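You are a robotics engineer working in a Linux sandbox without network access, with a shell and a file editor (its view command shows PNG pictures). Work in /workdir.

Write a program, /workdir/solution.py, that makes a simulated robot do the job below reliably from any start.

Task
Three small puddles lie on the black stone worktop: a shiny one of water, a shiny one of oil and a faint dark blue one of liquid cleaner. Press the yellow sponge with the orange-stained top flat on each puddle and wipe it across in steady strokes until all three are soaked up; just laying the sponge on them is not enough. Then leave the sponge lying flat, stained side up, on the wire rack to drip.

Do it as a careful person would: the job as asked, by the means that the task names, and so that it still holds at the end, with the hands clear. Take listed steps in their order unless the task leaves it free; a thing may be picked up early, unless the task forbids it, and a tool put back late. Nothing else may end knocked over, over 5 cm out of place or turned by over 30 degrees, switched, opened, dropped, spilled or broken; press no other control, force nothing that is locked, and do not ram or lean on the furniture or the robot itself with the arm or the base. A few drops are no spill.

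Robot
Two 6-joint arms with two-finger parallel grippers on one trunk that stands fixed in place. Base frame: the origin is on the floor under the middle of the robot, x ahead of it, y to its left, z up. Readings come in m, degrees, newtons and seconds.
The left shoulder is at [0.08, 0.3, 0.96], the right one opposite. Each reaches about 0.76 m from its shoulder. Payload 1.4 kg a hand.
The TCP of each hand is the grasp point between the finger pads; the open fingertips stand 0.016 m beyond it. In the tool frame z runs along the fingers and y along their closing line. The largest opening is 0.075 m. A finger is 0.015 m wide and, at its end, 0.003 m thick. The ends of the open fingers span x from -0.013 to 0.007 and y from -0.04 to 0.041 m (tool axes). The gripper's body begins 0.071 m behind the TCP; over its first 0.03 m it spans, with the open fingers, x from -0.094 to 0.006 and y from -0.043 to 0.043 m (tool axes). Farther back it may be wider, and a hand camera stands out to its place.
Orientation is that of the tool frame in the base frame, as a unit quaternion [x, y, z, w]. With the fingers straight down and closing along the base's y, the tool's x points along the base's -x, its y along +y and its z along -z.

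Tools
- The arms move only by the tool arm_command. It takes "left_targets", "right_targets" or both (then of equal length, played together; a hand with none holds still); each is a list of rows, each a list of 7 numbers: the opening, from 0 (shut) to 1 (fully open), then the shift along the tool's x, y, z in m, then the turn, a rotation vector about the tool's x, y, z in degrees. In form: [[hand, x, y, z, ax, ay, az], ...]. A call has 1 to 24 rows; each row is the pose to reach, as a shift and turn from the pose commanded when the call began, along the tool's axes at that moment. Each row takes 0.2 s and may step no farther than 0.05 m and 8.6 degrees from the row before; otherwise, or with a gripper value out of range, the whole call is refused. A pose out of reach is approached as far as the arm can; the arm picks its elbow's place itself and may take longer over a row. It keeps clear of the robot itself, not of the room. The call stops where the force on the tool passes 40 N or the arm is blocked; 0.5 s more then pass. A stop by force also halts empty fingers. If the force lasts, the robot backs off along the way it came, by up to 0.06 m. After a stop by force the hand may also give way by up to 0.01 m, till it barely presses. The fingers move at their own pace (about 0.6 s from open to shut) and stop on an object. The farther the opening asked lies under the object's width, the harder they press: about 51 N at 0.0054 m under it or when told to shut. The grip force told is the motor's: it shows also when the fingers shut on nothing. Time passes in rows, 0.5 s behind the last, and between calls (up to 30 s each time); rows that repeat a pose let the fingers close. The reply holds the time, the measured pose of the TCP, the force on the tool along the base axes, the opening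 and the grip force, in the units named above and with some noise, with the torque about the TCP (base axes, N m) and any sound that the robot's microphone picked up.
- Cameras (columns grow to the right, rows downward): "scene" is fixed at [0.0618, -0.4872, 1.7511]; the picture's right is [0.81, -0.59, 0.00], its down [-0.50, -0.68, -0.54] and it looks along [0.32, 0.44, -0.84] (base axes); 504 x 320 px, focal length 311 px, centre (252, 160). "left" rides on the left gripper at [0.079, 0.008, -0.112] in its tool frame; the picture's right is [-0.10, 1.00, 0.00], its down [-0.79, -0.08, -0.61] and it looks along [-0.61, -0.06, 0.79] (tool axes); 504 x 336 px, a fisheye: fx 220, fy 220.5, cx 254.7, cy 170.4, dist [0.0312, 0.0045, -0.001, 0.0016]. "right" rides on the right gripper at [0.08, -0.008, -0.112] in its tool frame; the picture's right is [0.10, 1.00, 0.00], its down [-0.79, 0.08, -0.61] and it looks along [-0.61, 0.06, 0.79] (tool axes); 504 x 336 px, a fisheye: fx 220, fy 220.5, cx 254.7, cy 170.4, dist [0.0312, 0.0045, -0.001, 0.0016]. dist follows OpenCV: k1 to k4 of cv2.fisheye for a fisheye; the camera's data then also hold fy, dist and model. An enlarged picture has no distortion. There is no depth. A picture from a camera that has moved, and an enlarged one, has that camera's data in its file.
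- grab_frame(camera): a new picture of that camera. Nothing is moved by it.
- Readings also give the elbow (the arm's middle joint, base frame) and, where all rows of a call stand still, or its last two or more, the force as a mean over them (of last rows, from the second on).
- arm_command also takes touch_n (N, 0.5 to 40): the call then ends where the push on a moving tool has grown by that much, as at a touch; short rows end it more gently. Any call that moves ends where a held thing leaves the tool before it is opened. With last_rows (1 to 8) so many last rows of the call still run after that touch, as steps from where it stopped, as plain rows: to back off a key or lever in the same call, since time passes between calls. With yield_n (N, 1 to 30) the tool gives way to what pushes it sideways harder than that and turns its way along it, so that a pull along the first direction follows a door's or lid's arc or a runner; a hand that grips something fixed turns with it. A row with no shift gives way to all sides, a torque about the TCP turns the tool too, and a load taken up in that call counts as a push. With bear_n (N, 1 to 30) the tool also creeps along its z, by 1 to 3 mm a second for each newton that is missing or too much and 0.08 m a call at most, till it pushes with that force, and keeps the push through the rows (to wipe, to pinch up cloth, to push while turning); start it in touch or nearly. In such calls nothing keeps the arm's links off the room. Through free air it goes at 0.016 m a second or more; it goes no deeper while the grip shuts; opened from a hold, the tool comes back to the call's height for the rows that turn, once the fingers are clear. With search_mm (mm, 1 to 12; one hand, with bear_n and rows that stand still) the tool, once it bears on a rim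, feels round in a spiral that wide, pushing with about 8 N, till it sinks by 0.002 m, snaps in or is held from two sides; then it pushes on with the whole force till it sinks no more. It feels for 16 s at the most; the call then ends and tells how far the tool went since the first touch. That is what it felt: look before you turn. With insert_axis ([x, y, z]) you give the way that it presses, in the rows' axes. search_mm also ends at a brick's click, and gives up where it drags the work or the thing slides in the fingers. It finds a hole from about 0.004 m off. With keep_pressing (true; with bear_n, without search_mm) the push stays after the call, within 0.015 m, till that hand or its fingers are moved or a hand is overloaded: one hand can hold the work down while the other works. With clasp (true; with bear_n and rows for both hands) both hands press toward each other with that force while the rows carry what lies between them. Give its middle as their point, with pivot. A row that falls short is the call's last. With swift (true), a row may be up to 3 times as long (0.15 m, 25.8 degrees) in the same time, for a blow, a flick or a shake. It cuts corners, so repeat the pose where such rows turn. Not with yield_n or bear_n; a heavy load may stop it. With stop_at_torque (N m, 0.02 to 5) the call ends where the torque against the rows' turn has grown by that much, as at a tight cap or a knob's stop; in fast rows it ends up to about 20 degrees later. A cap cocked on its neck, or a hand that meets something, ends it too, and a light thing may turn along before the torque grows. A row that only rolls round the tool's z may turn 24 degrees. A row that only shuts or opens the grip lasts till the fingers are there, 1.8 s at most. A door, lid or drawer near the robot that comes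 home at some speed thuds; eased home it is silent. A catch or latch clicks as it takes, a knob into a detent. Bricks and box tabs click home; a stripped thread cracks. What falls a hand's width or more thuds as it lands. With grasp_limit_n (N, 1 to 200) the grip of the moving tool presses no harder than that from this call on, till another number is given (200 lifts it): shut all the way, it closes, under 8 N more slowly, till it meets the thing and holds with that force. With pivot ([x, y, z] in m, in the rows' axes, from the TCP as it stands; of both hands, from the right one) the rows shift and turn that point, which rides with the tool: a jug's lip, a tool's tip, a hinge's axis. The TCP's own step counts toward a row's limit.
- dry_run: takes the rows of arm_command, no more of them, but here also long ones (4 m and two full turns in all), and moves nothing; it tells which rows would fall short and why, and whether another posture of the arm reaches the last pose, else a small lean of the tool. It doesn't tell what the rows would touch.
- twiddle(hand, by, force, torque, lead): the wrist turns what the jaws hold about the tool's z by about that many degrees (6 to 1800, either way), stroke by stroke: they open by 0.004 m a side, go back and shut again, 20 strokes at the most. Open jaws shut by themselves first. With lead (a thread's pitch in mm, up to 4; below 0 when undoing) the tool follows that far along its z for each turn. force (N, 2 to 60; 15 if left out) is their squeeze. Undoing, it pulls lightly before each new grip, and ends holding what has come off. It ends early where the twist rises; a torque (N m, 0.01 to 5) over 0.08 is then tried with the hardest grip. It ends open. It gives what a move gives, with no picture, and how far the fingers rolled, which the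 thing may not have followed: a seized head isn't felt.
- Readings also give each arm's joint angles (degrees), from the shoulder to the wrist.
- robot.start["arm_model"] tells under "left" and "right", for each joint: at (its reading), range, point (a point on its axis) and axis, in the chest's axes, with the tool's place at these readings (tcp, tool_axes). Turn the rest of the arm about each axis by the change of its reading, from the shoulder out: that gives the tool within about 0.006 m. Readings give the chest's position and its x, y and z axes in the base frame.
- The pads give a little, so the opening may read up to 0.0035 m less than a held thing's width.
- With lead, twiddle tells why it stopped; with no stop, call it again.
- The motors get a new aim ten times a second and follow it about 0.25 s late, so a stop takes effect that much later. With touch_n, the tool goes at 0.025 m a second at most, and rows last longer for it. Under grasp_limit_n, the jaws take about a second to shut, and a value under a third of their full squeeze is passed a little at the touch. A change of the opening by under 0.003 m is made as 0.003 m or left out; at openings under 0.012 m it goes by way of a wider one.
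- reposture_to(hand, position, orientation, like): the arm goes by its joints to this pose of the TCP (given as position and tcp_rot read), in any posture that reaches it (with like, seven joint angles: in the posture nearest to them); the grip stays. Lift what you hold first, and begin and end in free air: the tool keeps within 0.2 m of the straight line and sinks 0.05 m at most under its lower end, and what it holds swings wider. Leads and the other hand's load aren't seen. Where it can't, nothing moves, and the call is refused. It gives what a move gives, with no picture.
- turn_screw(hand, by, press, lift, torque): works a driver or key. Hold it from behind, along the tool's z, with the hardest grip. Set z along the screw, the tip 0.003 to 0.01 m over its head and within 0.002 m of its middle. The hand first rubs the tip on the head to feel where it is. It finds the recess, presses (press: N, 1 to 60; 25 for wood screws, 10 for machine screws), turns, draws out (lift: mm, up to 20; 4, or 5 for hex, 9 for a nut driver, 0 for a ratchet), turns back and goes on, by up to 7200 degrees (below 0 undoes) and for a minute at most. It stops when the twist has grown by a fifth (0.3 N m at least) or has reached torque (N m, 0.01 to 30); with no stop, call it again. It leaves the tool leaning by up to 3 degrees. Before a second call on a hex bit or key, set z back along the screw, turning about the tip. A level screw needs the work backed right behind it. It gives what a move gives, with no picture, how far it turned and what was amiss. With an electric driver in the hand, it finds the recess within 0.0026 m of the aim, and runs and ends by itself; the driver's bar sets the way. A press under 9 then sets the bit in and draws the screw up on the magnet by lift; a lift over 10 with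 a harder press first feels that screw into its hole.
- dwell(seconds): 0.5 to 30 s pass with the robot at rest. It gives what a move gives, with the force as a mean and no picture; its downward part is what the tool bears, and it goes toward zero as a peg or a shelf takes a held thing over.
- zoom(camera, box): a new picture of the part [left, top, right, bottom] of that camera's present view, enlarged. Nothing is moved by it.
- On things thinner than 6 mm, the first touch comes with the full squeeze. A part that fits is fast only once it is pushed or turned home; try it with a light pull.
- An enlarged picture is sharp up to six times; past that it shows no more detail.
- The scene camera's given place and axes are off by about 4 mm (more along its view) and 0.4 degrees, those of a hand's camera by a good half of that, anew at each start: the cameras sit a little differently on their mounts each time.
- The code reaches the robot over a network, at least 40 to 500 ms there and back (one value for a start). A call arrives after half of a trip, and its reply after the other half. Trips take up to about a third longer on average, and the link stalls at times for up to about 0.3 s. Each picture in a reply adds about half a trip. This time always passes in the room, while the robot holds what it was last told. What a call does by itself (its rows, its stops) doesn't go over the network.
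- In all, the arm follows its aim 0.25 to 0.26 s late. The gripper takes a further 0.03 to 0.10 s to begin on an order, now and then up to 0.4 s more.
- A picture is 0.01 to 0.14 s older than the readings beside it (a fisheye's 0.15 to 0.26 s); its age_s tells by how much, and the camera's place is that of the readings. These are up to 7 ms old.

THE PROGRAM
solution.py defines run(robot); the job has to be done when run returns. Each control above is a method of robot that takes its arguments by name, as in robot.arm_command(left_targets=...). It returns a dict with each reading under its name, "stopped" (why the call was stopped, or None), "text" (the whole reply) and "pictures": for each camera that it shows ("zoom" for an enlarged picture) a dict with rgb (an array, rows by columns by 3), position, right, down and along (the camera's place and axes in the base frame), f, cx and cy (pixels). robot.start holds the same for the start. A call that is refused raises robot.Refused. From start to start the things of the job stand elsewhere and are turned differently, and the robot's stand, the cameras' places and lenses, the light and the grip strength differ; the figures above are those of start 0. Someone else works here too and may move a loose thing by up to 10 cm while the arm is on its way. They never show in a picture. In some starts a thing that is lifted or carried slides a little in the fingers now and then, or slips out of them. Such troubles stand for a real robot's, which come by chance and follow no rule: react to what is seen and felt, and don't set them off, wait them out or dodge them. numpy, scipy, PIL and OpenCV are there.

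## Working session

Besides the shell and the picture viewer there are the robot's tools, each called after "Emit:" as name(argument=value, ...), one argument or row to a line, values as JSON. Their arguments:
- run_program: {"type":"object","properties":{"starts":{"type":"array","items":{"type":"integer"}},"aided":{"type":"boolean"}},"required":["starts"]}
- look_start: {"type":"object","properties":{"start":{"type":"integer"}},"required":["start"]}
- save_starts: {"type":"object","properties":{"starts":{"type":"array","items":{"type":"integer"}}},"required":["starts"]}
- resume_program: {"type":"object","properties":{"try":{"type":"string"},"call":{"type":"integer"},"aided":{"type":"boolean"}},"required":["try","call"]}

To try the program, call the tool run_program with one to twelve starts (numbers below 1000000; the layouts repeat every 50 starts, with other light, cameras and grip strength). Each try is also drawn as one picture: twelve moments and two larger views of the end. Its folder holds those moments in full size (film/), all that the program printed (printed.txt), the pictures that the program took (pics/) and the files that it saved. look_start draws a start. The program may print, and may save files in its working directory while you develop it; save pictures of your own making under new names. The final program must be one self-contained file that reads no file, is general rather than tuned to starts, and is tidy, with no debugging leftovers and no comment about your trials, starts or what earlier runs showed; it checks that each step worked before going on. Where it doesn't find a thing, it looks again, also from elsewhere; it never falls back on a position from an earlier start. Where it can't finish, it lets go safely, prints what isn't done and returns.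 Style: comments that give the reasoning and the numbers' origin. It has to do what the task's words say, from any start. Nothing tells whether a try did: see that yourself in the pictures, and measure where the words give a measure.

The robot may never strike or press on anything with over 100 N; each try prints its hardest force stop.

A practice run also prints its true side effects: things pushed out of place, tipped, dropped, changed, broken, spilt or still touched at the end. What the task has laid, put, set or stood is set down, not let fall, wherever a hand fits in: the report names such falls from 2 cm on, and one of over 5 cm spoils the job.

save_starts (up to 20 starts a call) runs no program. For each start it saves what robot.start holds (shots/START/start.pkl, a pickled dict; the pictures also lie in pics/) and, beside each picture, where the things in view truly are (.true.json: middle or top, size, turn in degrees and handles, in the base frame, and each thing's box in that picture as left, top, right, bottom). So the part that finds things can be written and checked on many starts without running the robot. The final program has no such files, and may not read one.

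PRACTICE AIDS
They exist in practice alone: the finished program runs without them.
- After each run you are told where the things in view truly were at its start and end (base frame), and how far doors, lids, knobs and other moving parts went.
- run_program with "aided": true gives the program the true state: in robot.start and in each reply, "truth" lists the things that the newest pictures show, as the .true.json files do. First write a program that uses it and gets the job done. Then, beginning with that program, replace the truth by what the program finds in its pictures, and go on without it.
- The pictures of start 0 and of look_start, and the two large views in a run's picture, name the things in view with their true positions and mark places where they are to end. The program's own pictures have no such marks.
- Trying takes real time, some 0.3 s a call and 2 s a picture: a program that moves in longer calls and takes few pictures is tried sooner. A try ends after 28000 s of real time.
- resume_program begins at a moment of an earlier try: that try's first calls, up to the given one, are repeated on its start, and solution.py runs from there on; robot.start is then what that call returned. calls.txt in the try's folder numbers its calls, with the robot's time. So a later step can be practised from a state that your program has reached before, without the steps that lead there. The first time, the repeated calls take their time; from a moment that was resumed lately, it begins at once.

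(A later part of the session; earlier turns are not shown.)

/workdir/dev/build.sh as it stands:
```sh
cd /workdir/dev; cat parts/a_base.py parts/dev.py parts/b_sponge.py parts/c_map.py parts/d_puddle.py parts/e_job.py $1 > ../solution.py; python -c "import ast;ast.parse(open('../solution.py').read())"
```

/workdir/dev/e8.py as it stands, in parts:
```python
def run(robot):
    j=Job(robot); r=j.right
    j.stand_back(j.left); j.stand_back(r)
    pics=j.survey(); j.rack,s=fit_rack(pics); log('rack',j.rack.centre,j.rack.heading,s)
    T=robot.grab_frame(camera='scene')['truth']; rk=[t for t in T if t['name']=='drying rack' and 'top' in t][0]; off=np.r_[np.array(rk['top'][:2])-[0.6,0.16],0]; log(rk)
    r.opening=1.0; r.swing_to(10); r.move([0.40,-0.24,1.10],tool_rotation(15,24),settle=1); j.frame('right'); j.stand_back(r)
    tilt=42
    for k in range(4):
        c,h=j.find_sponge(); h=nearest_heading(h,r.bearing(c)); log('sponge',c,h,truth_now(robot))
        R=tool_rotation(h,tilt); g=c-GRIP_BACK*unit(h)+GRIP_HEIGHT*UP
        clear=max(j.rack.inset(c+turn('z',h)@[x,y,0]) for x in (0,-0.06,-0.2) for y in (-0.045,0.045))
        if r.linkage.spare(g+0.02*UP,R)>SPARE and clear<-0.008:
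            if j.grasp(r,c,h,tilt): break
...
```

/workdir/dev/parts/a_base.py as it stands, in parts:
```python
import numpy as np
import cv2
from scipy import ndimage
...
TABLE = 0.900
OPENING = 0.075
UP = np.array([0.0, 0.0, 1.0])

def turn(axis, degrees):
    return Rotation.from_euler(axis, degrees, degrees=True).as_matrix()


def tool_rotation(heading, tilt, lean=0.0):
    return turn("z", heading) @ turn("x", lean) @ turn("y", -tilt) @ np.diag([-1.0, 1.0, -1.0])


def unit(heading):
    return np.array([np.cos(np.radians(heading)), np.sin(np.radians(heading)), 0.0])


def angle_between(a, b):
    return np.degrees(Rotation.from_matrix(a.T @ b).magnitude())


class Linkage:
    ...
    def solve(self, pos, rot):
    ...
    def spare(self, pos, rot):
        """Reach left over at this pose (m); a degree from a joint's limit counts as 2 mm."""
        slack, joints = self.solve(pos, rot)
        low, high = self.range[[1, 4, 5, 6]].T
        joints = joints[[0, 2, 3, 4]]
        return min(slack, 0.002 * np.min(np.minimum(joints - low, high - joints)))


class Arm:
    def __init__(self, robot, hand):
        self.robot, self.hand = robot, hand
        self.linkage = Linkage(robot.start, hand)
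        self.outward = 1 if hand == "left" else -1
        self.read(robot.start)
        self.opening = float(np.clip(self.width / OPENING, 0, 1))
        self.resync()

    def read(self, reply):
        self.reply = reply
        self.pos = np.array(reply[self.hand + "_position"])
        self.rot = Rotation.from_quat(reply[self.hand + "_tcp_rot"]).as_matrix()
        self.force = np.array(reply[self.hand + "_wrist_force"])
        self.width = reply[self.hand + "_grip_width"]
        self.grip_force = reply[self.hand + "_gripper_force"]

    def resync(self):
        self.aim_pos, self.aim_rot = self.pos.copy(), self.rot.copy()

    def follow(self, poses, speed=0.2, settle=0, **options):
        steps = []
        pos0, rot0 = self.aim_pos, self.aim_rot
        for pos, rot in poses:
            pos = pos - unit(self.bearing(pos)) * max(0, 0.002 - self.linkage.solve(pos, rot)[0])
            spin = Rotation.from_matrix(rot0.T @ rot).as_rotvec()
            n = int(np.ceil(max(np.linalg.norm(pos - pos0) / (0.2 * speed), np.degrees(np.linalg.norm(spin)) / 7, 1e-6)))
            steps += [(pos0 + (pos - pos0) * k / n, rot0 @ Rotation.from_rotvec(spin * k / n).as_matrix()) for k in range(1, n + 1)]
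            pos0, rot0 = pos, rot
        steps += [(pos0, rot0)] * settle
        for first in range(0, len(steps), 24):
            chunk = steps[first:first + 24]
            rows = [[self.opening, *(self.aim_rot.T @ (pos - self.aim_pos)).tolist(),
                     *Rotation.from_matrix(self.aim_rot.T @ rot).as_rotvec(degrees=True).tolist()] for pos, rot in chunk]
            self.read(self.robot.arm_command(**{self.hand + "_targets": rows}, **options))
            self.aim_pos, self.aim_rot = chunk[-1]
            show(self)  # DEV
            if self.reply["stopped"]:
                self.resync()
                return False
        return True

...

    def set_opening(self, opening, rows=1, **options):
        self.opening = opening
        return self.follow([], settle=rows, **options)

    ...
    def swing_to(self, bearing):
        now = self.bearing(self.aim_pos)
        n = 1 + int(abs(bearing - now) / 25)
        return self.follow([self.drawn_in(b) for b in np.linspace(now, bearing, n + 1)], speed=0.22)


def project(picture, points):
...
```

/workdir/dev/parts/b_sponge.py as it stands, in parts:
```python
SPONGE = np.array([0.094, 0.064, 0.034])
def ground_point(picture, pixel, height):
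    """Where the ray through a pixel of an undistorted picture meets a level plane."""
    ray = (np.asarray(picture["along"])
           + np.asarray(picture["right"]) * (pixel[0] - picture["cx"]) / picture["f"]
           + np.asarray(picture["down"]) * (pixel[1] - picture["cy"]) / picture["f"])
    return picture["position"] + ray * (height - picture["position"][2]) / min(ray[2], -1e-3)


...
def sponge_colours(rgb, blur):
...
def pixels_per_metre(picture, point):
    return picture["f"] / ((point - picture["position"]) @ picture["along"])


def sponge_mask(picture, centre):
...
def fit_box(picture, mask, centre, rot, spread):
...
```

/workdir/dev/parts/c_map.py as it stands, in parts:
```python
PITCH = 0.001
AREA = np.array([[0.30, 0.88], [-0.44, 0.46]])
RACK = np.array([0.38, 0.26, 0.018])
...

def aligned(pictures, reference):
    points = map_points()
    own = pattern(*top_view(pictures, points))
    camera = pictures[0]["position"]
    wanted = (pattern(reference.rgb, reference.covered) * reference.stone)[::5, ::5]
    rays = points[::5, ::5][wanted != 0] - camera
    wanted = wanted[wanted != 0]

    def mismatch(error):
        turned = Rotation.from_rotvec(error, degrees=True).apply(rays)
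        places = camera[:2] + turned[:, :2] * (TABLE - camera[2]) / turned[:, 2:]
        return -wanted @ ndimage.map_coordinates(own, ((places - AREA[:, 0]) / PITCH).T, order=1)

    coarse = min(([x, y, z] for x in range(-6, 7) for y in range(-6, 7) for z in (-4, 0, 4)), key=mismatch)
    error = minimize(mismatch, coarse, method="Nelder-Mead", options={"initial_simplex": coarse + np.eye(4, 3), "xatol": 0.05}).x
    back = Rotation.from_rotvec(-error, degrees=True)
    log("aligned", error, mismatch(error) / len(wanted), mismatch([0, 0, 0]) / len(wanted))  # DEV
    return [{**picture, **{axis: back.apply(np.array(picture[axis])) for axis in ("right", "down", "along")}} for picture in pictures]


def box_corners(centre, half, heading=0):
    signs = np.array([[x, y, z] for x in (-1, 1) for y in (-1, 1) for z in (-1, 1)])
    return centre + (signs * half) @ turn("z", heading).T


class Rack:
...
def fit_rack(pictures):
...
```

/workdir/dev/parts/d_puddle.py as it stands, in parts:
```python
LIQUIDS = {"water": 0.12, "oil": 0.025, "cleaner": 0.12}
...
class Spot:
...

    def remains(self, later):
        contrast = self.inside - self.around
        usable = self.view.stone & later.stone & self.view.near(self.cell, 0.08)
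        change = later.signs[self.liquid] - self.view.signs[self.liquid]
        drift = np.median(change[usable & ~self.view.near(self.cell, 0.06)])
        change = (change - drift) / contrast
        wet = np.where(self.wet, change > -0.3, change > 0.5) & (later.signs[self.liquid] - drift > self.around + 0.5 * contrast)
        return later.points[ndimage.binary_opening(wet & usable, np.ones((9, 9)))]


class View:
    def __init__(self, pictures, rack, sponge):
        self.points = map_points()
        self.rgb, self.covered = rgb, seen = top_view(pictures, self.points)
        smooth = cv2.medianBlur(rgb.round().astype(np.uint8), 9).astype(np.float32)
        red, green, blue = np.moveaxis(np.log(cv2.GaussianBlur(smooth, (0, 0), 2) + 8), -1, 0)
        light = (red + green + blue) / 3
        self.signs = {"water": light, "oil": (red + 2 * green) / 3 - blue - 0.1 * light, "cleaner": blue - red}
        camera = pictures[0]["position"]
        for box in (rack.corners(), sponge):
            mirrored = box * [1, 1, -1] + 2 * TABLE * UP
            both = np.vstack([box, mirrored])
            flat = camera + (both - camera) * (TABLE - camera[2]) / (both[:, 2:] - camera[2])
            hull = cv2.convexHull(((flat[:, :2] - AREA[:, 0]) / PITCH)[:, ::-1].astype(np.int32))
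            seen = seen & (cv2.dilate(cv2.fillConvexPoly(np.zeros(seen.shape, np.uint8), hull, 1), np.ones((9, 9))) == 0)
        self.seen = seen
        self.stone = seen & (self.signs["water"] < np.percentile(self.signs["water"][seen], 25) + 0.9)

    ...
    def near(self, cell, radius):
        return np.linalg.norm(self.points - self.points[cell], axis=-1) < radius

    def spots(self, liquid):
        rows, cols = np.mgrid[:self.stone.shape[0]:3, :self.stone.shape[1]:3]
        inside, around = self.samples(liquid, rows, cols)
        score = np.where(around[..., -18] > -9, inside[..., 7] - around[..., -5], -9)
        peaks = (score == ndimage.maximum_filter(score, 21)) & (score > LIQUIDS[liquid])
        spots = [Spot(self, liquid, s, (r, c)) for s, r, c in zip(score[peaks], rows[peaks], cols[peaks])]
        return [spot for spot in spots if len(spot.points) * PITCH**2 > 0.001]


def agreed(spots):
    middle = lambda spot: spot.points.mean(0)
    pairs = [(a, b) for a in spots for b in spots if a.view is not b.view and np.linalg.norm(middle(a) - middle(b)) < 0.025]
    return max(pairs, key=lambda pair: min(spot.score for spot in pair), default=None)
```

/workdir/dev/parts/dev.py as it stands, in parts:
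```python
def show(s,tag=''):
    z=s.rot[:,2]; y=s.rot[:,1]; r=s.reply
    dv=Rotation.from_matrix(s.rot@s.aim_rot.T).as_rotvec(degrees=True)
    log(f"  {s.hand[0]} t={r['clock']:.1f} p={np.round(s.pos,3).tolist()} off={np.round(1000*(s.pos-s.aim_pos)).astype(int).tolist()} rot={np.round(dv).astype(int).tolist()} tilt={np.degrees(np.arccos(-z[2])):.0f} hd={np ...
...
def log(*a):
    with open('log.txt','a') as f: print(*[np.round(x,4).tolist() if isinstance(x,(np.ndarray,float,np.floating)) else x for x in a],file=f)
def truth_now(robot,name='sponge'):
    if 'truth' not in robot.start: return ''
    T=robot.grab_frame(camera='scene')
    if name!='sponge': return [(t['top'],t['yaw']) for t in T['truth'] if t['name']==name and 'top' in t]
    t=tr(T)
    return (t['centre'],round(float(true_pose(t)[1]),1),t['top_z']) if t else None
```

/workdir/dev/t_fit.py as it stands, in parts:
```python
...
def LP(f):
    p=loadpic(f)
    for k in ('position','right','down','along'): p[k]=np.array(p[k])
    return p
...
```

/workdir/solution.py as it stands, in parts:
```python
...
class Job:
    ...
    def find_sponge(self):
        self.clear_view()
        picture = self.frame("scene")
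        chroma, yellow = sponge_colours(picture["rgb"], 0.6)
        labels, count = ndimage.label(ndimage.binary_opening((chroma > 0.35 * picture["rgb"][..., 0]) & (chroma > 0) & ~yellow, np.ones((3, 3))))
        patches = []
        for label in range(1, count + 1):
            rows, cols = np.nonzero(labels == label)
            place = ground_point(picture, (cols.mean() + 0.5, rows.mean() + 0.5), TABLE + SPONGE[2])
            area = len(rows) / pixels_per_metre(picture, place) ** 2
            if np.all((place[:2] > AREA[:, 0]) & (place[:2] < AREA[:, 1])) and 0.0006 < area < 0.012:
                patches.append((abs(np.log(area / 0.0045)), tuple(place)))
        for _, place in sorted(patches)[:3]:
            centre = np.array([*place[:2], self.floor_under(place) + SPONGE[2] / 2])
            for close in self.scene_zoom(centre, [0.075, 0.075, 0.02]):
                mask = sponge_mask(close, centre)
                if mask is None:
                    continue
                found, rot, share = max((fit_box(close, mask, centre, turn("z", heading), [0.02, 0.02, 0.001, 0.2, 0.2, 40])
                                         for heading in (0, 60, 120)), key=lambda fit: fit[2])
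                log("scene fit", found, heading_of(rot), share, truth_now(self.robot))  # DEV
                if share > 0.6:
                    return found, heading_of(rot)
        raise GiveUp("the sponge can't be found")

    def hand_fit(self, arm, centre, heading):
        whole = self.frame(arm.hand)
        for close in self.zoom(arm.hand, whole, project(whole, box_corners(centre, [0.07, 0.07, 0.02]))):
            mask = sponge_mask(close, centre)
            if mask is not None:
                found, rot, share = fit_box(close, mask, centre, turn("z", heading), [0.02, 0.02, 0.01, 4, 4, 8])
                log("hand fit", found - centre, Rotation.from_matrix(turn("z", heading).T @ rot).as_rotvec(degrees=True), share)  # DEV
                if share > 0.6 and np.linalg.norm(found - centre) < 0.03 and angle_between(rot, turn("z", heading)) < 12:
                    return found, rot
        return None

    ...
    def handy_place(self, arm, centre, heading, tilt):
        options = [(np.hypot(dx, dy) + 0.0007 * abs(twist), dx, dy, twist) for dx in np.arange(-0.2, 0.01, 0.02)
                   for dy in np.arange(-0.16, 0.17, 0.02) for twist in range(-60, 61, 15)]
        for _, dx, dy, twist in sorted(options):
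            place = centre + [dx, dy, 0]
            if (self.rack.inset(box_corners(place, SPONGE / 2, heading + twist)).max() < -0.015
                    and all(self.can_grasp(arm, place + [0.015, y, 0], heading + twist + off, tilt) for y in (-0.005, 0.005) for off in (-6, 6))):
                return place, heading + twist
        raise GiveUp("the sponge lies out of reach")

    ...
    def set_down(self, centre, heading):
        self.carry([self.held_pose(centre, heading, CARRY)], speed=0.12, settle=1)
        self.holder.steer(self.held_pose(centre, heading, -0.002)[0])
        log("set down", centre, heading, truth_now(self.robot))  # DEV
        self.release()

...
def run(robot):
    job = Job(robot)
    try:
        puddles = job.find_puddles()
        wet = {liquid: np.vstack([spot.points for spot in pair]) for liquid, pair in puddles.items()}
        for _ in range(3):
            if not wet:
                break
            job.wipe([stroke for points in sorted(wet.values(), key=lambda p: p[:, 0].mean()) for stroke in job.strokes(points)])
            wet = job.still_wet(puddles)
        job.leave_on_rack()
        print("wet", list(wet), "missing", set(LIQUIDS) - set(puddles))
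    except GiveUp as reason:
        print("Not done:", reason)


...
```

View /workdir/view/a.png

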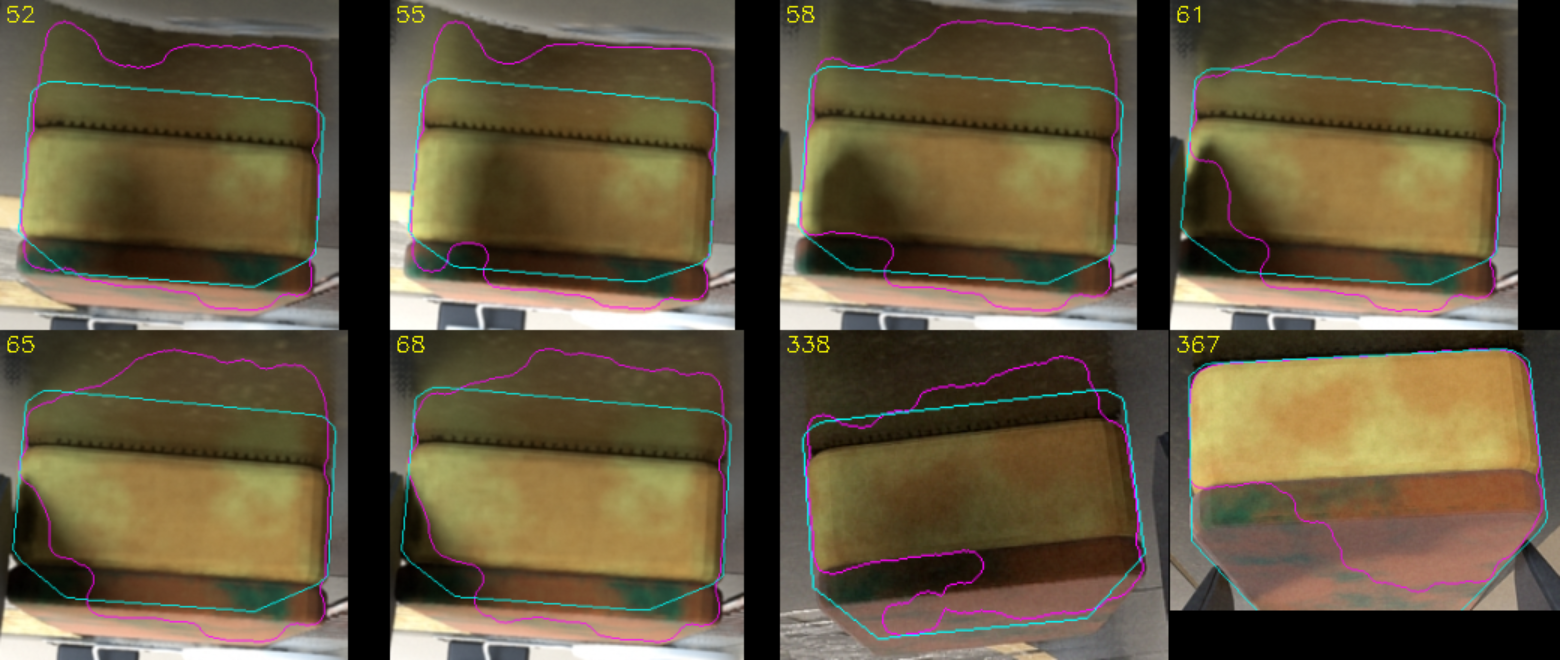

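```bash
cd /workdir/dev; cat t_pud.py; ls ../runs | tr '\n' ' '; nproc
```

```text
from t_fit import *
import sys
from common import ortho,gam,truth
for f in ['c_map','d_puddle']: exec(open(f'parts/{f}.py').read())
NOM={'water':(0.453,-0.152),'oil':(0.452,-0.025),'cleaner':(0.592,-0.148)}
ims=[]
def log(*a): print('      ',*[np.round(x,3) if not isinstance(x,str) else x for x in a])
for d in sorted(glob.glob('../runs/010*')):
    n=int(d.split('start')[1]); T=truth(n%50); rk=[t for t in T if 'rack' in t['name']][0]; c,h=true_pose(tr({'truth':T}))
    off=np.array(rk['top'][:2])-[0.6,0.16]; rack=Rack(np.array(rk['top']),rk['yaw'])
    z=sorted(glob.glob(d+'/pics/*zoom.png')); hand=sorted(glob.glob(d+'/pics/*right.png'))[1]
    for tag,fs in (('S',z[:6]),('H',z[6:8])):
        ps=[LP(f) for f in fs]; ps=ps if tag=='S' else aligned(ps,v); v=View(ps,rack,box_corners(c,SPONGE/2,h)); s=f'{n:3d} {tag}'
        im=gam(np.clip(v.rgb*1.6,0,255),0.8); im[~v.stone]=im[~v.stone]//2+np.array([60,0,0],np.uint8)
        for k,col in zip(NOM,((255,255,255),(255,255,0),(0,255,255))):
            sp=v.spots(k); good=[p for p in sp if np.linalg.norm(p.centre[:2]-off-NOM[k])<0.035]; bad=[round(float(p.score),2) for p in sp if p not in good]
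            g=max(good,key=lambda p:p.score) if good else None
            s+=f' | {k[0]} '+(f'{g.score:.3f} {np.round(1000*(g.centre[:2]-off-NOM[k])).astype(int)} {np.round(1000*np.ptp(g.points,axis=0)[:2]).astype(int)}' if g else '---')+f' {sorted(bad)[::-1][:2]}'
            for p in sp:
                if len(p.points): cv2.polylines(im,[cv2.convexHull(((p.points[:,:2]-AREA[:,0])/PITCH)[:,::-1].astype(np.int32))],True,col,2)
        print(s); ims.append(cv2.resize(im[:480,60:620][::-1,::-1],None,fx=0.47,fy=0.47,interpolation=cv2.INTER_AREA))
save('../view/a.png',tile(ims,6))
004_start10 005_start10 006_start10 007_start10 008_start0 008_start16 008_start4 008_start5 009_start10 010_start100 010_start102 010_start103 010_start105 010_start106 010_start108 010_start109 010_start113 010_start116 010_start117 010_start120 010_start125 011_start16 011_start40 011_start45 012_start34 012_start46 013_start46 014_start27 014_start40 014_start45 015_start27 016_start27 017_start40 018_start40 2
```

```bash
cd /workdir/dev; cp -r parts parts_v1; cat >> parts/b_sponge.py <<'E'


def slopes(picture, image, line, way, steps):
    """How steeply an image changes along `way` at each of the steps from the points of a line."""
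    pixels = project(picture, line[:, None] + steps[:, None] * way)
    return np.gradient(cv2.remap(image, pixels.astype(np.float32) - 0.5, None, cv2.INTER_CUBIC), axis=1)


def finger_offset(picture, pos, rot):
    steps = np.arange(-0.007, 0.0071, 0.00025)
    z = np.arange(-0.03, 0.012, 0.001)
    offsets = []
    for y in (-OPENING / 2, OPENING / 2):
        edge = pos + np.c_[0.65 * z - 0.016, np.full_like(z, y), z] @ rot.T
        slope = np.linalg.norm(slopes(picture, picture["rgb"].astype(np.float32), edge, rot[:, 1], steps), axis=-1)
        offsets.append(steps[np.argmax(np.median(slope, axis=0))])
    return np.mean(offsets) if np.ptp(offsets) < 0.004 else 0.0


def fit_end(picture, centre, rot):
    red, green, blue = np.moveaxis(np.log(cv2.GaussianBlur(picture["rgb"].astype(np.float32), (0, 0), 0.8) + 8), -1, 0)
    foam = np.minimum(red, green)
    steps = np.arange(-0.016, 0.0161, 0.00025)
    spread = np.linspace(-1, 1, 15)[:, None]

    def edge(image, middle, half, way):
        line = centre + (middle + spread * half) @ rot.T
        return steps[np.argmin(np.median(slopes(picture, image, line, rot @ way, steps), axis=0))]

    end = -SPONGE[0] / 2
    up = edge(foam, [end, 0, 0.008], [0, 0.015, 0], UP)
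    right, left = (edge(foam - blue, [end + 0.005, side * SPONGE[1] / 2, up - 0.003], 0.007 * UP, [0, side, 0]) for side in (-1, 1))
    seen = centre + rot @ [end, (left - right) / 2, up + 0.008]
    scale = SPONGE[1] / (SPONGE[1] + left + right)
    return picture["position"] + (seen - picture["position"]) * scale - rot @ [end, 0, 0.008]
E
cat > t_end.py <<'E'
from t_fit import *
def rv(a,h): return turn('z',h)@Rotation.from_rotvec(a,degrees=True).as_matrix()
cases=[('016_start27',f'{n:03d}_zoom',[0.5823,-0.0247,0.9213],rv([0.5,0.6,1.5],-1.2)) for n in (52,55,58,61,65,68)]+[('014_start27','045_right',[0.5823,-0.0247,0.9213],rv([0.5,0.6,1.5],-1.2)),('014_start27','056_right',[0.5823,-0.0247,0.9213],rv([0.5,0.6,1.5],-1.2))]+[('014_start40',n,[0.5428,-0.0416,0.9186],rv([-3.2,2,0.5],-10.6)) for n in ('334_left','337_left','338_zoom','347_left')]+[('014_start40',n,[0.6228,-0.0462,0.918],rv([-1.3,0.7,2.9],28.9)) for n in ('048_right','051_right','063_right')]
for d,n,c,r in cases:
    p=LP(f'../runs/{d}/pics/{n}.png'); c=np.array(c)
    c2=fit_end(p,c,r); c3=fit_end(p,c2,r); print(d,n,np.round(1000*r.T@(c2-c),1),np.round(1000*r.T@(c3-c),1))
E
python t_end.py
```

```text
016_start27 052_zoom [ 2.  -2.1 -1.7] [ 2.  -2.1 -1.7]
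016_start27 055_zoom [ 2.6 -3.2 -1.5] [ 2.6 -3.2 -1.5]
016_start27 058_zoom [ 3.1 -3.1 -1.8] [ 3.1 -3.1 -1.8]
016_start27 061_zoom [ 5.3 -3.3 -1.8] [ 5.9 -3.1 -1.9]
016_start27 065_zoom [ 6.8 -2.6 -1.8] [ 6.8 -2.6 -1.8]
016_start27 068_zoom [ 8.7 -2.  -2. ] [ 9.8 -1.9 -2.2]
014_start27 045_right [-2.  -0.9 -0.8] [-1.3 -0.8 -1.2]
014_start27 056_right [52.8  6.9 -5.8] [52.2  7.  -6.2]
014_start40 334_left [-3.9 -0.9  1.2] [-3.9 -0.9  1.2]
014_start40 337_left [ 3.4  4.6 -0.2] [ 4.   4.5 -0.3]
014_start40 338_zoom [3.4 5.1 0.1] [3.4 5.1 0.1]
014_start40 347_left [ 8.   4.8 -1.4] [ 6.9  5.1 -1.2]
014_start40 048_right [-8.2 -3.5  3.6] [-8.2 -3.5  3.8]
014_start40 051_right [-5.  -0.6  0.6] [-5.  -0.6  0.6]
014_start40 063_right [ 1.1  1.2 -2.2] [ 1.4  1.1 -2. ]
```

```bash
cd /workdir/dev; python - <<'E'
import re
s=open('parts/a_base.py').read()
s=s.replace('''def turn(axis, degrees):''','''class Setback(Exception):
    """A step didn't work: let go, look again and try anew."""


class GiveUp(Exception):
    """Trying anew won't help."""


def turn(axis, degrees):''')
a=s.index('    def follow(self'); b=s.index('    def set_opening')
s=s[:a]+'''    def rows_to(self, poses, speed):
        steps = []
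        pos0, rot0 = self.aim_pos, self.aim_rot
        for pos, rot in poses:
            pos = pos - unit(self.bearing(pos)) * max(0, 0.002 - self.linkage.solve(pos, rot)[0])
            spin = Rotation.from_matrix(rot0.T @ rot).as_rotvec()
            n = int(np.ceil(max(np.linalg.norm(pos - pos0) / (0.2 * speed), np.degrees(np.linalg.norm(spin)) / 7, 1e-6)))
            steps += [(pos0 + (pos - pos0) * k / n, rot0 @ Rotation.from_rotvec(spin * k / n).as_matrix()) for k in range(1, n + 1)]
            pos0, rot0 = pos, rot
        return steps

    def follow(self, poses, speed=0.2, settle=0, **options):
        steps = self.rows_to(poses, speed)
        steps += [steps[-1] if steps else (self.aim_pos, self.aim_rot)] * settle
        for first in range(0, len(steps), 24):
            chunk = steps[first:first + 24]
            rows = [[self.opening, *(self.aim_rot.T @ (pos - self.aim_pos)).tolist(),
                     *Rotation.from_matrix(self.aim_rot.T @ rot).as_rotvec(degrees=True).tolist()] for pos, rot in chunk]
            reply = self.robot.arm_command(**{self.hand + "_targets": rows}, **options)
            self.read(reply)
            self.aim_pos, self.aim_rot = chunk[-1]
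            show(self)  # DEV
            if reply["stopped"]:
                self.resync()
                if "left the tool" in reply["stopped"]:
                    return False
                raise Setback(f"the {self.hand} arm ran into something")
        return True

    def move(self, pos, rot=None, **options):
        return self.follow([(np.asarray(pos, float), self.aim_rot if rot is None else rot)], **options)

    def steer(self, pos, rot=None):
        self.move(self.aim_pos + pos - self.pos, rot, speed=0.06, settle=1)
        if np.linalg.norm(pos - self.pos) > 0.002:
            self.move(self.aim_pos + np.clip(pos - self.pos, -0.008, 0.008), speed=0.06, settle=1)

'''+s[b:]
open('parts/a_base.py','w').write(s)

s=open('parts/c_map.py').read()
s=s.replace('def aligned(pictures, reference):','def camera_error(pictures, reference):')
a=s.index('    back = Rotation.from_rotvec(-error'); b=s.index('def box_corners')
s=s[:a]+'''    log("aligned", error, mismatch(error) / len(wanted), mismatch([0, 0, 0]) / len(wanted))  # DEV
    return Rotation.from_rotvec(error, degrees=True).as_matrix()


def corrected(picture, error):
    return {**picture, **{axis: error.T @ picture[axis] for axis in ("right", "down", "along")}}


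'''+s[b:]
open('parts/c_map.py','w').write(s)
E
cat > parts/e_job.py <<'E'


FINGERTIP = np.array([-0.003, 0.0, 0.016])
GRIP = np.array([-0.005, 0.0, 0.009])
GRIP_WIDTH = 0.034
TILTS = range(34, 47, 2)
CARRY = 0.018
OVER_RACK = 0.024
VIEWPOINTS = [("right", 10, 24), ("right", 31, 28), ("left", -10, 24), ("left", -31, 28)]


def heading_of(rot):
    return np.degrees(np.arctan2(-rot[0, 1], rot[1, 1]))


def folded(heading, to, period=180):
    return (heading - to + period / 2) % period - period / 2 + to


def grip_pose(centre, heading, tilt):
    return centre + turn("z", heading) @ GRIP, tool_rotation(heading, tilt)


def footprint(centre, heading):
    return box_corners(centre, SPONGE / 2, heading)


class Job:
    def __init__(self, robot):
        self.robot = robot
        self.left, self.right = Arm(robot, "left"), Arm(robot, "right")
        self.scene = robot.start["pictures"]["scene"]
        self.rack = self.front = self.holder = None
        self.camera_errors = {}
        self.give = np.array([0.03, 0.008, 0.0]), np.array([0.0, -7.0, 0.0])

    def other(self, arm):
        return self.left if arm is self.right else self.right

    # ---- looking

    def frame(self, camera):
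        return self.robot.grab_frame(camera=camera)["pictures"][camera]

    def zoom(self, camera, whole, pixels):
        size = whole["rgb"].shape[1::-1]
        low, high = (np.clip(bound(pixels, 0), 0, size).astype(int) for bound in (np.min, np.max))
        if min(high - low) < 12:
            return []
        return [self.robot.zoom(camera=camera, box=[*low.tolist(), *high.tolist()])["pictures"]["zoom"]]

    def scene_zoom(self, centre, half):
        return self.zoom("scene", self.scene, project(self.scene, box_corners(centre, half)))

    def stand_back(self, arm):
        if arm.pos[2] < TABLE + 0.09:
            arm.move(arm.aim_pos + (TABLE + 0.10 - arm.pos[2]) * UP, speed=0.12)
        if abs(arm.bearing(arm.aim_pos) - 70 * arm.outward) > 1:
            arm.swing_to(70 * arm.outward)

    def clear_view(self):
        self.stand_back(self.left)
        self.stand_back(self.right)

    def scan(self):
        half = np.ptp(AREA, axis=1) / [4, 6]
        return [picture for i in (1, 3) for j in (1, 3, 5)
                for picture in self.scene_zoom([*AREA[:, 0] + half * [i, j], TABLE], [*half, 0])]

    def survey(self):
        self.clear_view()
        pictures = self.scan()
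        self.rack, score = fit_rack(pictures)
        log("rack", self.rack.centre, self.rack.heading, score, truth_now(self.robot, "drying rack"))  # DEV
        if score < 0.15:
            raise GiveUp("the rack can't be found")
        if self.front is None:
            self.front = self.rack.corners()[:, 0].min()
        return pictures

    def floor_under(self, point):
        return TABLE + (RACK[2] if self.rack.inset(point) > 0 else 0)

    def find_sponge(self):
        self.clear_view()
        picture = self.frame("scene")
        chroma, yellow = sponge_colours(picture["rgb"], 0.6)
        labels, count = ndimage.label(ndimage.binary_opening((chroma > 0.35 * picture["rgb"][..., 0]) & (chroma > 0) & ~yellow, np.ones((3, 3))))
        patches = []
        for label in range(1, count + 1):
            rows, cols = np.nonzero(labels == label)
            place = ground_point(picture, (cols.mean() + 0.5, rows.mean() + 0.5), TABLE + SPONGE[2])
            area = len(rows) / pixels_per_metre(picture, place) ** 2
            if np.all((place[:2] > AREA[:, 0]) & (place[:2] < AREA[:, 1])) and 0.0006 < area < 0.012:
                patches.append((abs(np.log(area / 0.0045)), tuple(place)))
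        for _, place in sorted(patches)[:3]:
            centre = np.array([*place[:2], self.floor_under(place) + SPONGE[2] / 2])
            for close in self.scene_zoom(centre, [0.075, 0.075, 0.02]):
                mask = sponge_mask(close, centre)
                if mask is None:
                    continue
                found, rot, share = max((fit_box(close, mask, centre, turn("z", heading), [0.02, 0.02, 0.001, 0.2, 0.2, 40])
                                         for heading in (0, 60, 120)), key=lambda fit: fit[2])
                log("scene fit", found, heading_of(rot), share, truth_now(self.robot))  # DEV
                if share > 0.6:
                    return found, heading_of(rot)
        raise GiveUp("the sponge can't be found")

    def hand_fit(self, arm, centre, heading):
        whole = self.frame(arm.hand)
        if arm.opening == 1:
            arm.camera_offset = finger_offset(whole, arm.pos, arm.rot)
        for close in self.zoom(arm.hand, whole, project(whole, box_corners(centre, [0.07, 0.07, 0.02]))):
            mask = sponge_mask(close, centre)
            if mask is not None:
                found, rot, share = fit_box(close, mask, centre, turn("z", heading), [0.02, 0.02, 0.01, 4, 4, 8])
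                log("hand fit", found - centre, Rotation.from_matrix(turn("z", heading).T @ rot).as_rotvec(degrees=True), share, arm.camera_offset)  # DEV
                if share > 0.6 and np.linalg.norm(found - centre) < 0.035 and angle_between(rot, turn("z", heading)) < 12:
                    return found - arm.camera_offset * arm.rot[:, 1], rot
        raise Setback("the sponge isn't where it was seen")

    def end_fit(self, arm, centre, rot):
        offset = arm.camera_offset * arm.rot[:, 1]
        return fit_end(self.frame(arm.hand), centre + offset, rot) - offset

    def views(self):
        pictures = self.survey()
        sponge = footprint(*self.find_sponge())
        overview = View(pictures, self.rack, sponge)
        yield overview
        for viewpoint in VIEWPOINTS:
            hand, bearing, tilt = viewpoint
            arm = self.left if hand == "left" else self.right
            self.stand_back(self.other(arm))
            arm.opening = 1.0
            arm.swing_to(bearing)
            arm.move(arm.linkage.base * [1, 1, 0] + (0.345 + abs(bearing) * 0.002) * unit(bearing) + 1.10 * UP,
                     tool_rotation(-15 * arm.outward, tilt), settle=2)
            whole = self.frame(hand)
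            pictures = [picture for left in (70, 235) for picture in self.zoom(hand, whole, [(left, 0), (left + 200, 165)])]
            if viewpoint not in self.camera_errors:
                self.camera_errors[viewpoint] = camera_error(pictures, overview)
            yield View([corrected(picture, self.camera_errors[viewpoint]) for picture in pictures], self.rack, sponge)

    def find_puddles(self):
        self.first_views = []
        spots = {liquid: [] for liquid in LIQUIDS}
        for view in self.views():
            self.first_views.append(view)
            for liquid in LIQUIDS:
                spots[liquid] += view.spots(liquid)
            puddles = {liquid: agreed(spots[liquid]) for liquid in LIQUIDS}
            if all(puddles.values()):
                break
        for liquid, pair in puddles.items():  # DEV
            log("puddle", liquid, [(self.first_views.index(s.view), round(float(s.score), 3), np.round(s.points.mean(0)[:2] - self.rack.centre[:2] + [0.6, 0.16], 3).tolist(), np.round(np.ptp(s.points, axis=0)[:2], 3).tolist()) for s in pair or []])  # DEV
        return {liquid: pair for liquid, pair in puddles.items() if pair}

    def still_wet(self, puddles):
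        later = dict(zip(self.first_views, self.views()))
        remains = {liquid: remains_of(pair, later) for liquid, pair in puddles.items()}
        log("remains", {liquid: len(points) for liquid, points in remains.items()})  # DEV
        return {liquid: points for liquid, points in remains.items() if len(points) * PITCH**2 > 0.0001}

    # ---- taking the sponge

    def reaches(self, arm, centre, heading, tilt):
        pos, rot = grip_pose(centre, heading, tilt)
        return arm.linkage.spare(pos + CARRY * UP, rot) > 0.010

    def can_grasp(self, arm, centre, heading, tilt):
        lane = centre + np.array([[x, y, 0] for x in (0, -0.04, -0.08) for y in (-0.042, 0.042)] + [[-0.15, 0, 0], [-0.22, 0, 0]]) @ turn("z", heading).T
        free = self.rack.inset(centre) > 0 or np.all(self.rack.inset(lane) < [-0.008] * 6 + [-0.02] * 2)
        return free and self.reaches(arm, centre, heading, tilt)

    def grasp_tilt(self, arm, centre, heading, tilts):
        return next((tilt for tilt in tilts if self.can_grasp(arm, centre, folded(heading, arm.bearing(centre)), tilt)), None)

    def handy_places(self, arm, centre, heading, tilt):
        options = [(np.hypot(dx, dy) + 0.0007 * abs(twist), dx, dy, twist) for dx in np.arange(-0.24, 0.01, 0.02)
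                   for dy in np.arange(-0.24, 0.25, 0.02) for twist in range(-60, 61, 15)]
        for _, dx, dy, twist in sorted(options):
            place, corners = centre + [dx, dy, 0], footprint(centre + [dx, dy, 0], heading + twist)
            if (self.rack.inset(corners).max() < -0.015 and corners[:, 0].min() > self.front
                    and all(self.grasp_tilt(arm, np.r_[place[:2] + [0.015, y], TABLE + SPONGE[2] / 2], heading + twist + off, [tilt])
                            for y in (-0.005, 0.005) for off in (-6, 6))):
                yield np.r_[place[:2], TABLE + SPONGE[2] / 2], twist

    def drag_path(self, arm, centre, goal, twist):
        bearing = arm.bearing(centre)
        shares = np.linspace(0, 1, 7)
        for short in (0, 0.01, 0.02):
            for tilt in range(24, 55 if arm is self.right else 45, 2):
                tips = [centre + (goal - centre) * k + (SPONGE[2] / 2 - 0.014) * UP - short * unit(bearing + twist * k) for k in shares]
                rots = [tool_rotation(bearing + twist * (k - 0.25), tilt) for k in shares]
                poses = [(tip - rot @ FINGERTIP, rot) for tip, rot in zip(tips, rots)]
                if all(arm.linkage.spare(pos + 0.03 * UP, rot) > 0.008 for pos, rot in poses):
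                    return poses
        return None

    def drag(self, arm, centre, heading, poses):
        pos, rot = poses[0]
        log("drag", arm.hand, centre, heading, poses[-1][0] - pos, heading_of(poses[-1][1]) - heading_of(rot))  # DEV
        arm.opening = 0.4
        arm.swing_to(arm.bearing(centre))
        arm.move(pos + 0.07 * UP - 0.07 * unit(arm.bearing(centre)), rot, settle=1)
        shift = self.hand_fit(arm, centre, heading)[0] - centre
        arm.move(pos + shift + 0.035 * UP)
        arm.move(pos + shift, speed=0.05, settle=1)
        arm.follow([(pos + shift, rot) for pos, rot in poses], speed=0.04)
        arm.move(arm.aim_pos + (arm.aim_pos - arm.pos) * [1, 1, 0], speed=0.04)
        arm.move(arm.aim_pos + 0.08 * UP, speed=0.1)

    def grasp(self, arm, centre, heading, tilt):
        heading = folded(heading, arm.bearing(centre))
        pos, rot = grip_pose(centre, heading, tilt)
        above = pos - 0.075 * unit(heading) + 0.06 * UP
        arm.opening = 1.0
        arm.swing_to(arm.bearing(above))
        arm.move(above, rot, settle=1)
        first, lying = self.hand_fit(arm, centre, heading)
        yaw, _, roll = Rotation.from_matrix(lying).as_euler("ZYX", degrees=True)
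        rot = turn("z", yaw) @ turn("x", roll) @ tool_rotation(0, tilt)
        found = first
        for back, high in (0.075, 0.012), (0.062, 0.003), (0.058, 0), (0.03, 0), (0, 0):
            arm.steer(found + lying @ (GRIP + [-back, 0, high]), rot)
            found = self.end_fit(arm, found, lying)
            log("  end", lying.T @ (found - first), lying.T @ (arm.pos - found) - GRIP)  # DEV
            if np.linalg.norm(found - first) > 0.02:
                raise Setback("the sponge moved as the fingers went round it")
        log("entered", truth_now(self.robot))  # DEV
        self.grip_rot = turn("z", -heading) @ rot
        self.grip_shift = arm.pos - pos
        self.taken_at = self.held_at = centre, heading
        self.holder = arm
        arm.set_opening(GRIP_WIDTH / OPENING, 3)
        found = self.end_fit(arm, found, lying)
        self.in_hand = arm.rot.T @ (found - arm.pos), arm.rot.T @ lying
        log("gripped", arm.width, arm.grip_force, self.grip_shift, truth_now(self.robot))  # DEV
        if arm.grip_force < 3:
            raise Setback("the fingers shut on nothing")

    def bring_near(self, arm, tilt, centre, heading):
        helper = self.other(arm)
        helper_tilt = self.grasp_tilt(helper, centre, heading, TILTS[3:])
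        if helper_tilt:
            heading = folded(heading, helper.bearing(centre))
            for place, twist in self.handy_places(arm, centre, heading, tilt):
                if self.can_grasp(helper, place, heading + twist, helper_tilt):
                    log("relay", place, heading + twist)  # DEV
                    self.grasp(helper, centre, heading, helper_tilt)
                    return self.set_down(place, heading + twist)
        for dragger in sorted((arm, helper), key=lambda arm: np.linalg.norm(centre - arm.linkage.base)):
            for place, twist in itertools.islice(self.handy_places(dragger, centre, heading, tilt), 3):
                poses = self.drag_path(dragger, centre, place, twist)
                if poses:
                    return self.drag(dragger, centre, heading, poses)
        raise GiveUp("the sponge lies out of reach")

    def take(self, arm, tilts):
        for _ in range(5):
            centre, heading = self.find_sponge()
            tilt = self.grasp_tilt(arm, centre, heading, tilts)
            log("take", arm.hand, tilts, tilt)  # DEV
            if tilt:
                self.grasp(arm, centre, heading, tilt)
                return tilt
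            self.bring_near(arm, tilts[-1], centre, heading)
        raise GiveUp("the sponge can't be brought within reach")

    # ---- with the sponge in hand

    def held_pose(self, centre, heading):
        return centre + turn("z", heading) @ GRIP + self.grip_shift, turn("z", heading) @ self.grip_rot

    def carry(self, poses, **options):
        for _ in range(3):
            done = self.holder.follow(poses, **options)
            if self.holder.grip_force < 3:
                break
            if done:
                return
            log("flicker", truth_now(self.robot))  # DEV
            self.check_grip()
        raise Setback("the sponge slipped out")

    def check_grip(self):
        arm = self.holder
        centre, rot = arm.pos + arm.rot @ self.in_hand[0], arm.rot @ self.in_hand[1]
        slid = rot.T @ (self.end_fit(arm, centre, rot) - centre)
        log("slid", slid, arm.pos, truth_now(self.robot))  # DEV
        if np.linalg.norm(slid) > 0.02:
            raise Setback("the sponge slid in the fingers")

    def hold_height(self, height):
        arm = self.holder
        for _ in range(4):
            if abs(height - arm.pos[2]) < 0.005:
                break
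            self.carry([(arm.aim_pos + (height - arm.pos[2]) * UP, arm.aim_rot)], speed=0.08)

    def carry_to(self, centre, heading):
        arm = self.holder
        origin, old_heading = self.held_at
        along = lambda count: [(origin + (centre - origin) * k, old_heading + (heading - old_heading) * k) for k in np.linspace(0, 1, count + 1)]
        crosses = any(self.rack.inset(footprint(*place)).max() > -0.003 for place in along(12))
        height = TABLE + SPONGE[2] / 2 + (RACK[2] + OVER_RACK if crosses else CARRY) + GRIP[2] + self.grip_shift[2]
        self.hold_height(height)
        self.check_grip()
        for place in along(1 + int(np.linalg.norm(centre - origin) / (0.05 if crosses else 0.12)))[1:]:
            pos, rot = self.held_pose(*place)
            self.carry([(np.r_[pos[:2], arm.aim_pos[2]], rot)], speed=0.1)
            self.hold_height(height)
        self.held_at = centre, heading

    def release(self):
        arm, self.holder = self.holder, None
        arm.set_opening(1.0, 3)
        arm.move(arm.aim_pos + 0.06 * UP - 0.015 * unit(heading_of(arm.aim_rot)), speed=0.08)

    def set_down(self, centre, heading):
        self.carry_to(centre, heading)
        self.check_grip()
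        self.hold_height(self.held_pose(centre, heading)[0][2] - 0.002)
        log("set down", centre, heading, truth_now(self.robot))  # DEV
        self.release()

    def strokes(self, points, margin):
        heading = np.clip(folded(self.rack.heading, 0, 90), -10, 10)
        level = turn("z", heading)
        local = points @ level
        start, end = local[:, 0].max() + 0.02 - SPONGE[0] / 2, local[:, 0].min() - 0.01
        start = max(start, end + 0.04)
        ends = lambda y: np.array([[start, y, TABLE + SPONGE[2] / 2], [end, y, TABLE + SPONGE[2] / 2]]) @ level.T
        right, left = local[:, 1].min() - margin + SPONGE[1] / 2, local[:, 1].max() + margin - SPONGE[1] / 2
        lanes = [y for y in np.arange(min(left, right), max(left, right) + 0.002, 0.002)
                 if max(self.rack.inset(footprint(p, heading)).max() for p in ends(y)) < -0.005]
        if not lanes:
            return []
        return [(*ends(y), heading) for y in np.linspace(lanes[0], lanes[-1], 1 + int(np.ceil((lanes[-1] - lanes[0]) / 0.03)))]

    def stroke(self, start, end, heading):
        arm = self.holder
        self.carry_to(start, heading)
        pos, rot = self.held_pose(start, heading)
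        self.hold_height(pos[2] - 0.002)
        press = dict(bear_n=3, insert_axis=(rot.T @ -UP).tolist())
        self.carry([], settle=4, **press)
        shift, spin = self.give
        lead, eased = np.r_[pos[:2], arm.aim_pos[2]] - shift, Rotation.from_rotvec(-spin, degrees=True).as_matrix() @ rot
        self.carry([(lead, eased), (lead + end - start, eased)], speed=0.04, **press)
        self.give = (np.clip(arm.pos - arm.aim_pos, -0.04, 0.04) * [1, 1, 0],
                     np.clip(Rotation.from_matrix(arm.rot @ arm.aim_rot.T).as_rotvec(degrees=True), -9, 9))
        log("stroked", end, truth_now(self.robot))  # DEV
        self.held_at = end, heading
        pos, rot = self.held_pose(end, heading)
        self.carry([(np.r_[pos[:2], arm.aim_pos[2] + 0.045], rot)], speed=0.08)
        self.hold_height(pos[2] + CARRY)
        arm.aim_pos[2] = arm.pos[2] + 0.008

    def persist(self, step):
        for _ in range(6):
            try:
                return step()
            except Setback as setback:
                reason = str(setback)
                log("SETBACK", reason, truth_now(self.robot))  # DEV
                if self.holder:
                    self.release()
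        raise GiveUp(reason)

    def wipe(self, wet):
        strokes = [stroke for margin in (0.015, 0.028) for points in sorted(wet, key=lambda p: p[:, 0].mean()) for stroke in self.strokes(points, margin)]
        tilts = [tilt for tilt in TILTS if all(self.reaches(self.right, start, heading, tilt) for start, _, heading in strokes)] or TILTS[-1:]

        def attempt():
            if strokes:
                self.take(self.right, tilts)
                while strokes:
                    self.stroke(*strokes[0])
                    del strokes[0]
                self.set_down(*self.taken_at)

        self.persist(attempt)

    def rack_place(self, arm, tilt):
        options = [(self.rack.inset(footprint(centre, heading)).min(), centre, heading)
                   for x in np.arange(-0.12, 0.121, 0.01) for y in np.arange(-0.08, 0.081, 0.01)
                   for centre in [self.rack.centre + turn("z", self.rack.heading) @ [x, y, SPONGE[2] / 2]]
                   for heading in (0, -20 * arm.outward, -40 * arm.outward)]
        options.sort(key=lambda o: (-round(min(o[0], 0.05), 3), np.linalg.norm(o[1] - arm.linkage.base)))
        return next((option for option in options if self.reaches(arm, *option[1:], tilt)), (-1, None, None))

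    def place_on_rack(self):
        arm = max((self.right, self.left), key=lambda arm: min(self.rack_place(arm, TILTS[-1])[0], 0.028))
        best = min(self.rack_place(arm, TILTS[-1])[0], 0.04)
        tilt = self.take(arm, [tilt for tilt in TILTS if self.rack_place(arm, tilt)[0] >= best])
        self.set_down(*self.rack_place(arm, tilt)[1:])
        self.survey()
        inset = self.rack.inset(footprint(*self.find_sponge())).min()
        log("inset", inset)  # DEV
        if inset < 0.012:
            raise Setback("the sponge isn't well on the rack")


def run(robot):
    job = Job(robot)
    try:
        puddles = job.find_puddles()
        wet = {liquid: np.vstack([spot.points for spot in pair]) for liquid, pair in puddles.items()}
        for _ in range(3):
            if not wet:
                break
            job.wipe(wet.values())
            wet = job.still_wet(puddles)
        job.persist(job.place_on_rack)
        print("wet", list(wet), "missing", set(LIQUIDS) - set(puddles))
    except GiveUp as reason:
        print("Not done:", reason)
E
python - <<'E'
s=open('parts/a_base.py').read()
s=s.replace('import numpy as np\n','import itertools\n\nimport numpy as np\n',1).replace('''        self.read(robot.start)
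''','''        self.camera_offset = 0.0
        self.read(robot.start)
''').replace("self.aim_pos, self.aim_rot = chunk[-1]","self.aim_pos, self.aim_rot = chunk[-1][0].copy(), chunk[-1][1]")
open('parts/a_base.py','w').write(s)
s=open('parts/d_puddle.py').read()
a=s.index('    def remains'); b=s.index('class View')
s=s[:a]+'''    def remains(self, later):
        contrast = self.inside - self.around
        usable = self.view.stone & later.stone & self.view.near(self.cell, 0.08)
        change = later.signs[self.liquid] - self.view.signs[self.liquid]
        drift = np.median(change[usable & ~self.view.near(self.cell, 0.06)])
        change = (change - drift) / contrast
        wet = np.where(self.wet, change > -0.3, change > 0.5) & (later.signs[self.liquid] - drift > self.around + 0.5 * contrast)
        return wet & usable, ~wet & usable


def remains_of(pair, later):
    wet, dry = np.any([spot.remains(later[spot.view]) for spot in pair], axis=0)
    return pair[0].view.points[ndimage.binary_opening(wet & ~dry, np.ones((7, 7)))]


'''+s[b:]
s=s.replace('''        self.signs = {''','''        self.redness = red - green
        self.signs = {''').replace('''        return [spot for spot in spots if len(spot.points) * PITCH**2 > 0.001]''','''        return [spot for spot in spots if len(spot.points) * PITCH**2 > 0.001
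                and np.median(self.redness[spot.wet]) < np.median(self.redness[self.stone & self.near(spot.cell, 0.1)]) + 0.1]''')
open('parts/d_puddle.py','w').write(s)
E
sh build.sh; cat > lg.sh <<'E'
# lg.sh RUN [pattern] : the log without move lines
for d in /workdir/runs/$1*; do echo "== $d"; grep -v '^  [lr] t' $d/log.txt | grep -E "${2:-.}" | cut -c1-${3:-170}; done
E
```

```text
(no output)
```

Emit:
run_program(
  starts=[27,40],
  aided=true,
)

```text
start 27: the program ran to its end; ended at 380 s after 363 calls; force stops 0; side effects: none; picture: runs/019_start27/film.png
truly, at the start (base frame, m): sponge middle [0.584, -0.033, 0.917]; drying rack top [0.6, 0.16, 0.918], turned 0.0 degrees; drying rack middle [0.6, 0.16, 0.909], turned 0.0 degrees
truly, at the end (base frame, m): sponge middle [0.498, 0.118, 0.935]; drying rack top [0.6, 0.16, 0.918], turned 0.0 degrees
truly, parts that move: top left island unit drawer slides from 0 (shut) to 475 (open) mm: 0 at the start, 0 to 0 on the way, 0 at the end; second left island unit drawer slides from 0 (shut) to 475 (open) mm: 0 at the start, 0 to 0 on the way, 0 at the end; third left island unit drawer slides from 0 (shut) to 475 (open) mm: 0 at the start, 0 to 0 on the way, 0 at the end
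wet [] missing set()

start 40: the program ran to its end; ended at 564 s after 436 calls; force stops 0; side effects: none; picture: runs/019_start40/film.png
truly, at the start (base frame, m): sponge middle [0.639, -0.033, 0.917]; drying rack top [0.65, 0.16, 0.918], turned 0.0 degrees; drying rack middle [0.65, 0.16, 0.909], turned 0.0 degrees; top left island unit drawer middle [0.617, -0.04, 0.769], slid to 0.0 (shut 0.0, open 0.475)
truly, at the end (base frame, m): sponge middle [0.56, 0.206, 0.935]; drying rack top [0.65, 0.16, 0.918], turned 0.0 degrees
truly, parts that move: top left island unit drawer slides from 0 (shut) to 475 (open) mm: 0 at the start, 0 to 0 on the way, 0 at the end; second left island unit drawer slides from 0 (shut) to 475 (open) mm: 0 at the start, 0 to 0 on the way, 0 at the end; third left island unit drawer slides from 0 (shut) to 475 (open) mm: 0 at the start, 0 to 0 on the way, 0 at the end
wet [] missing set()
```

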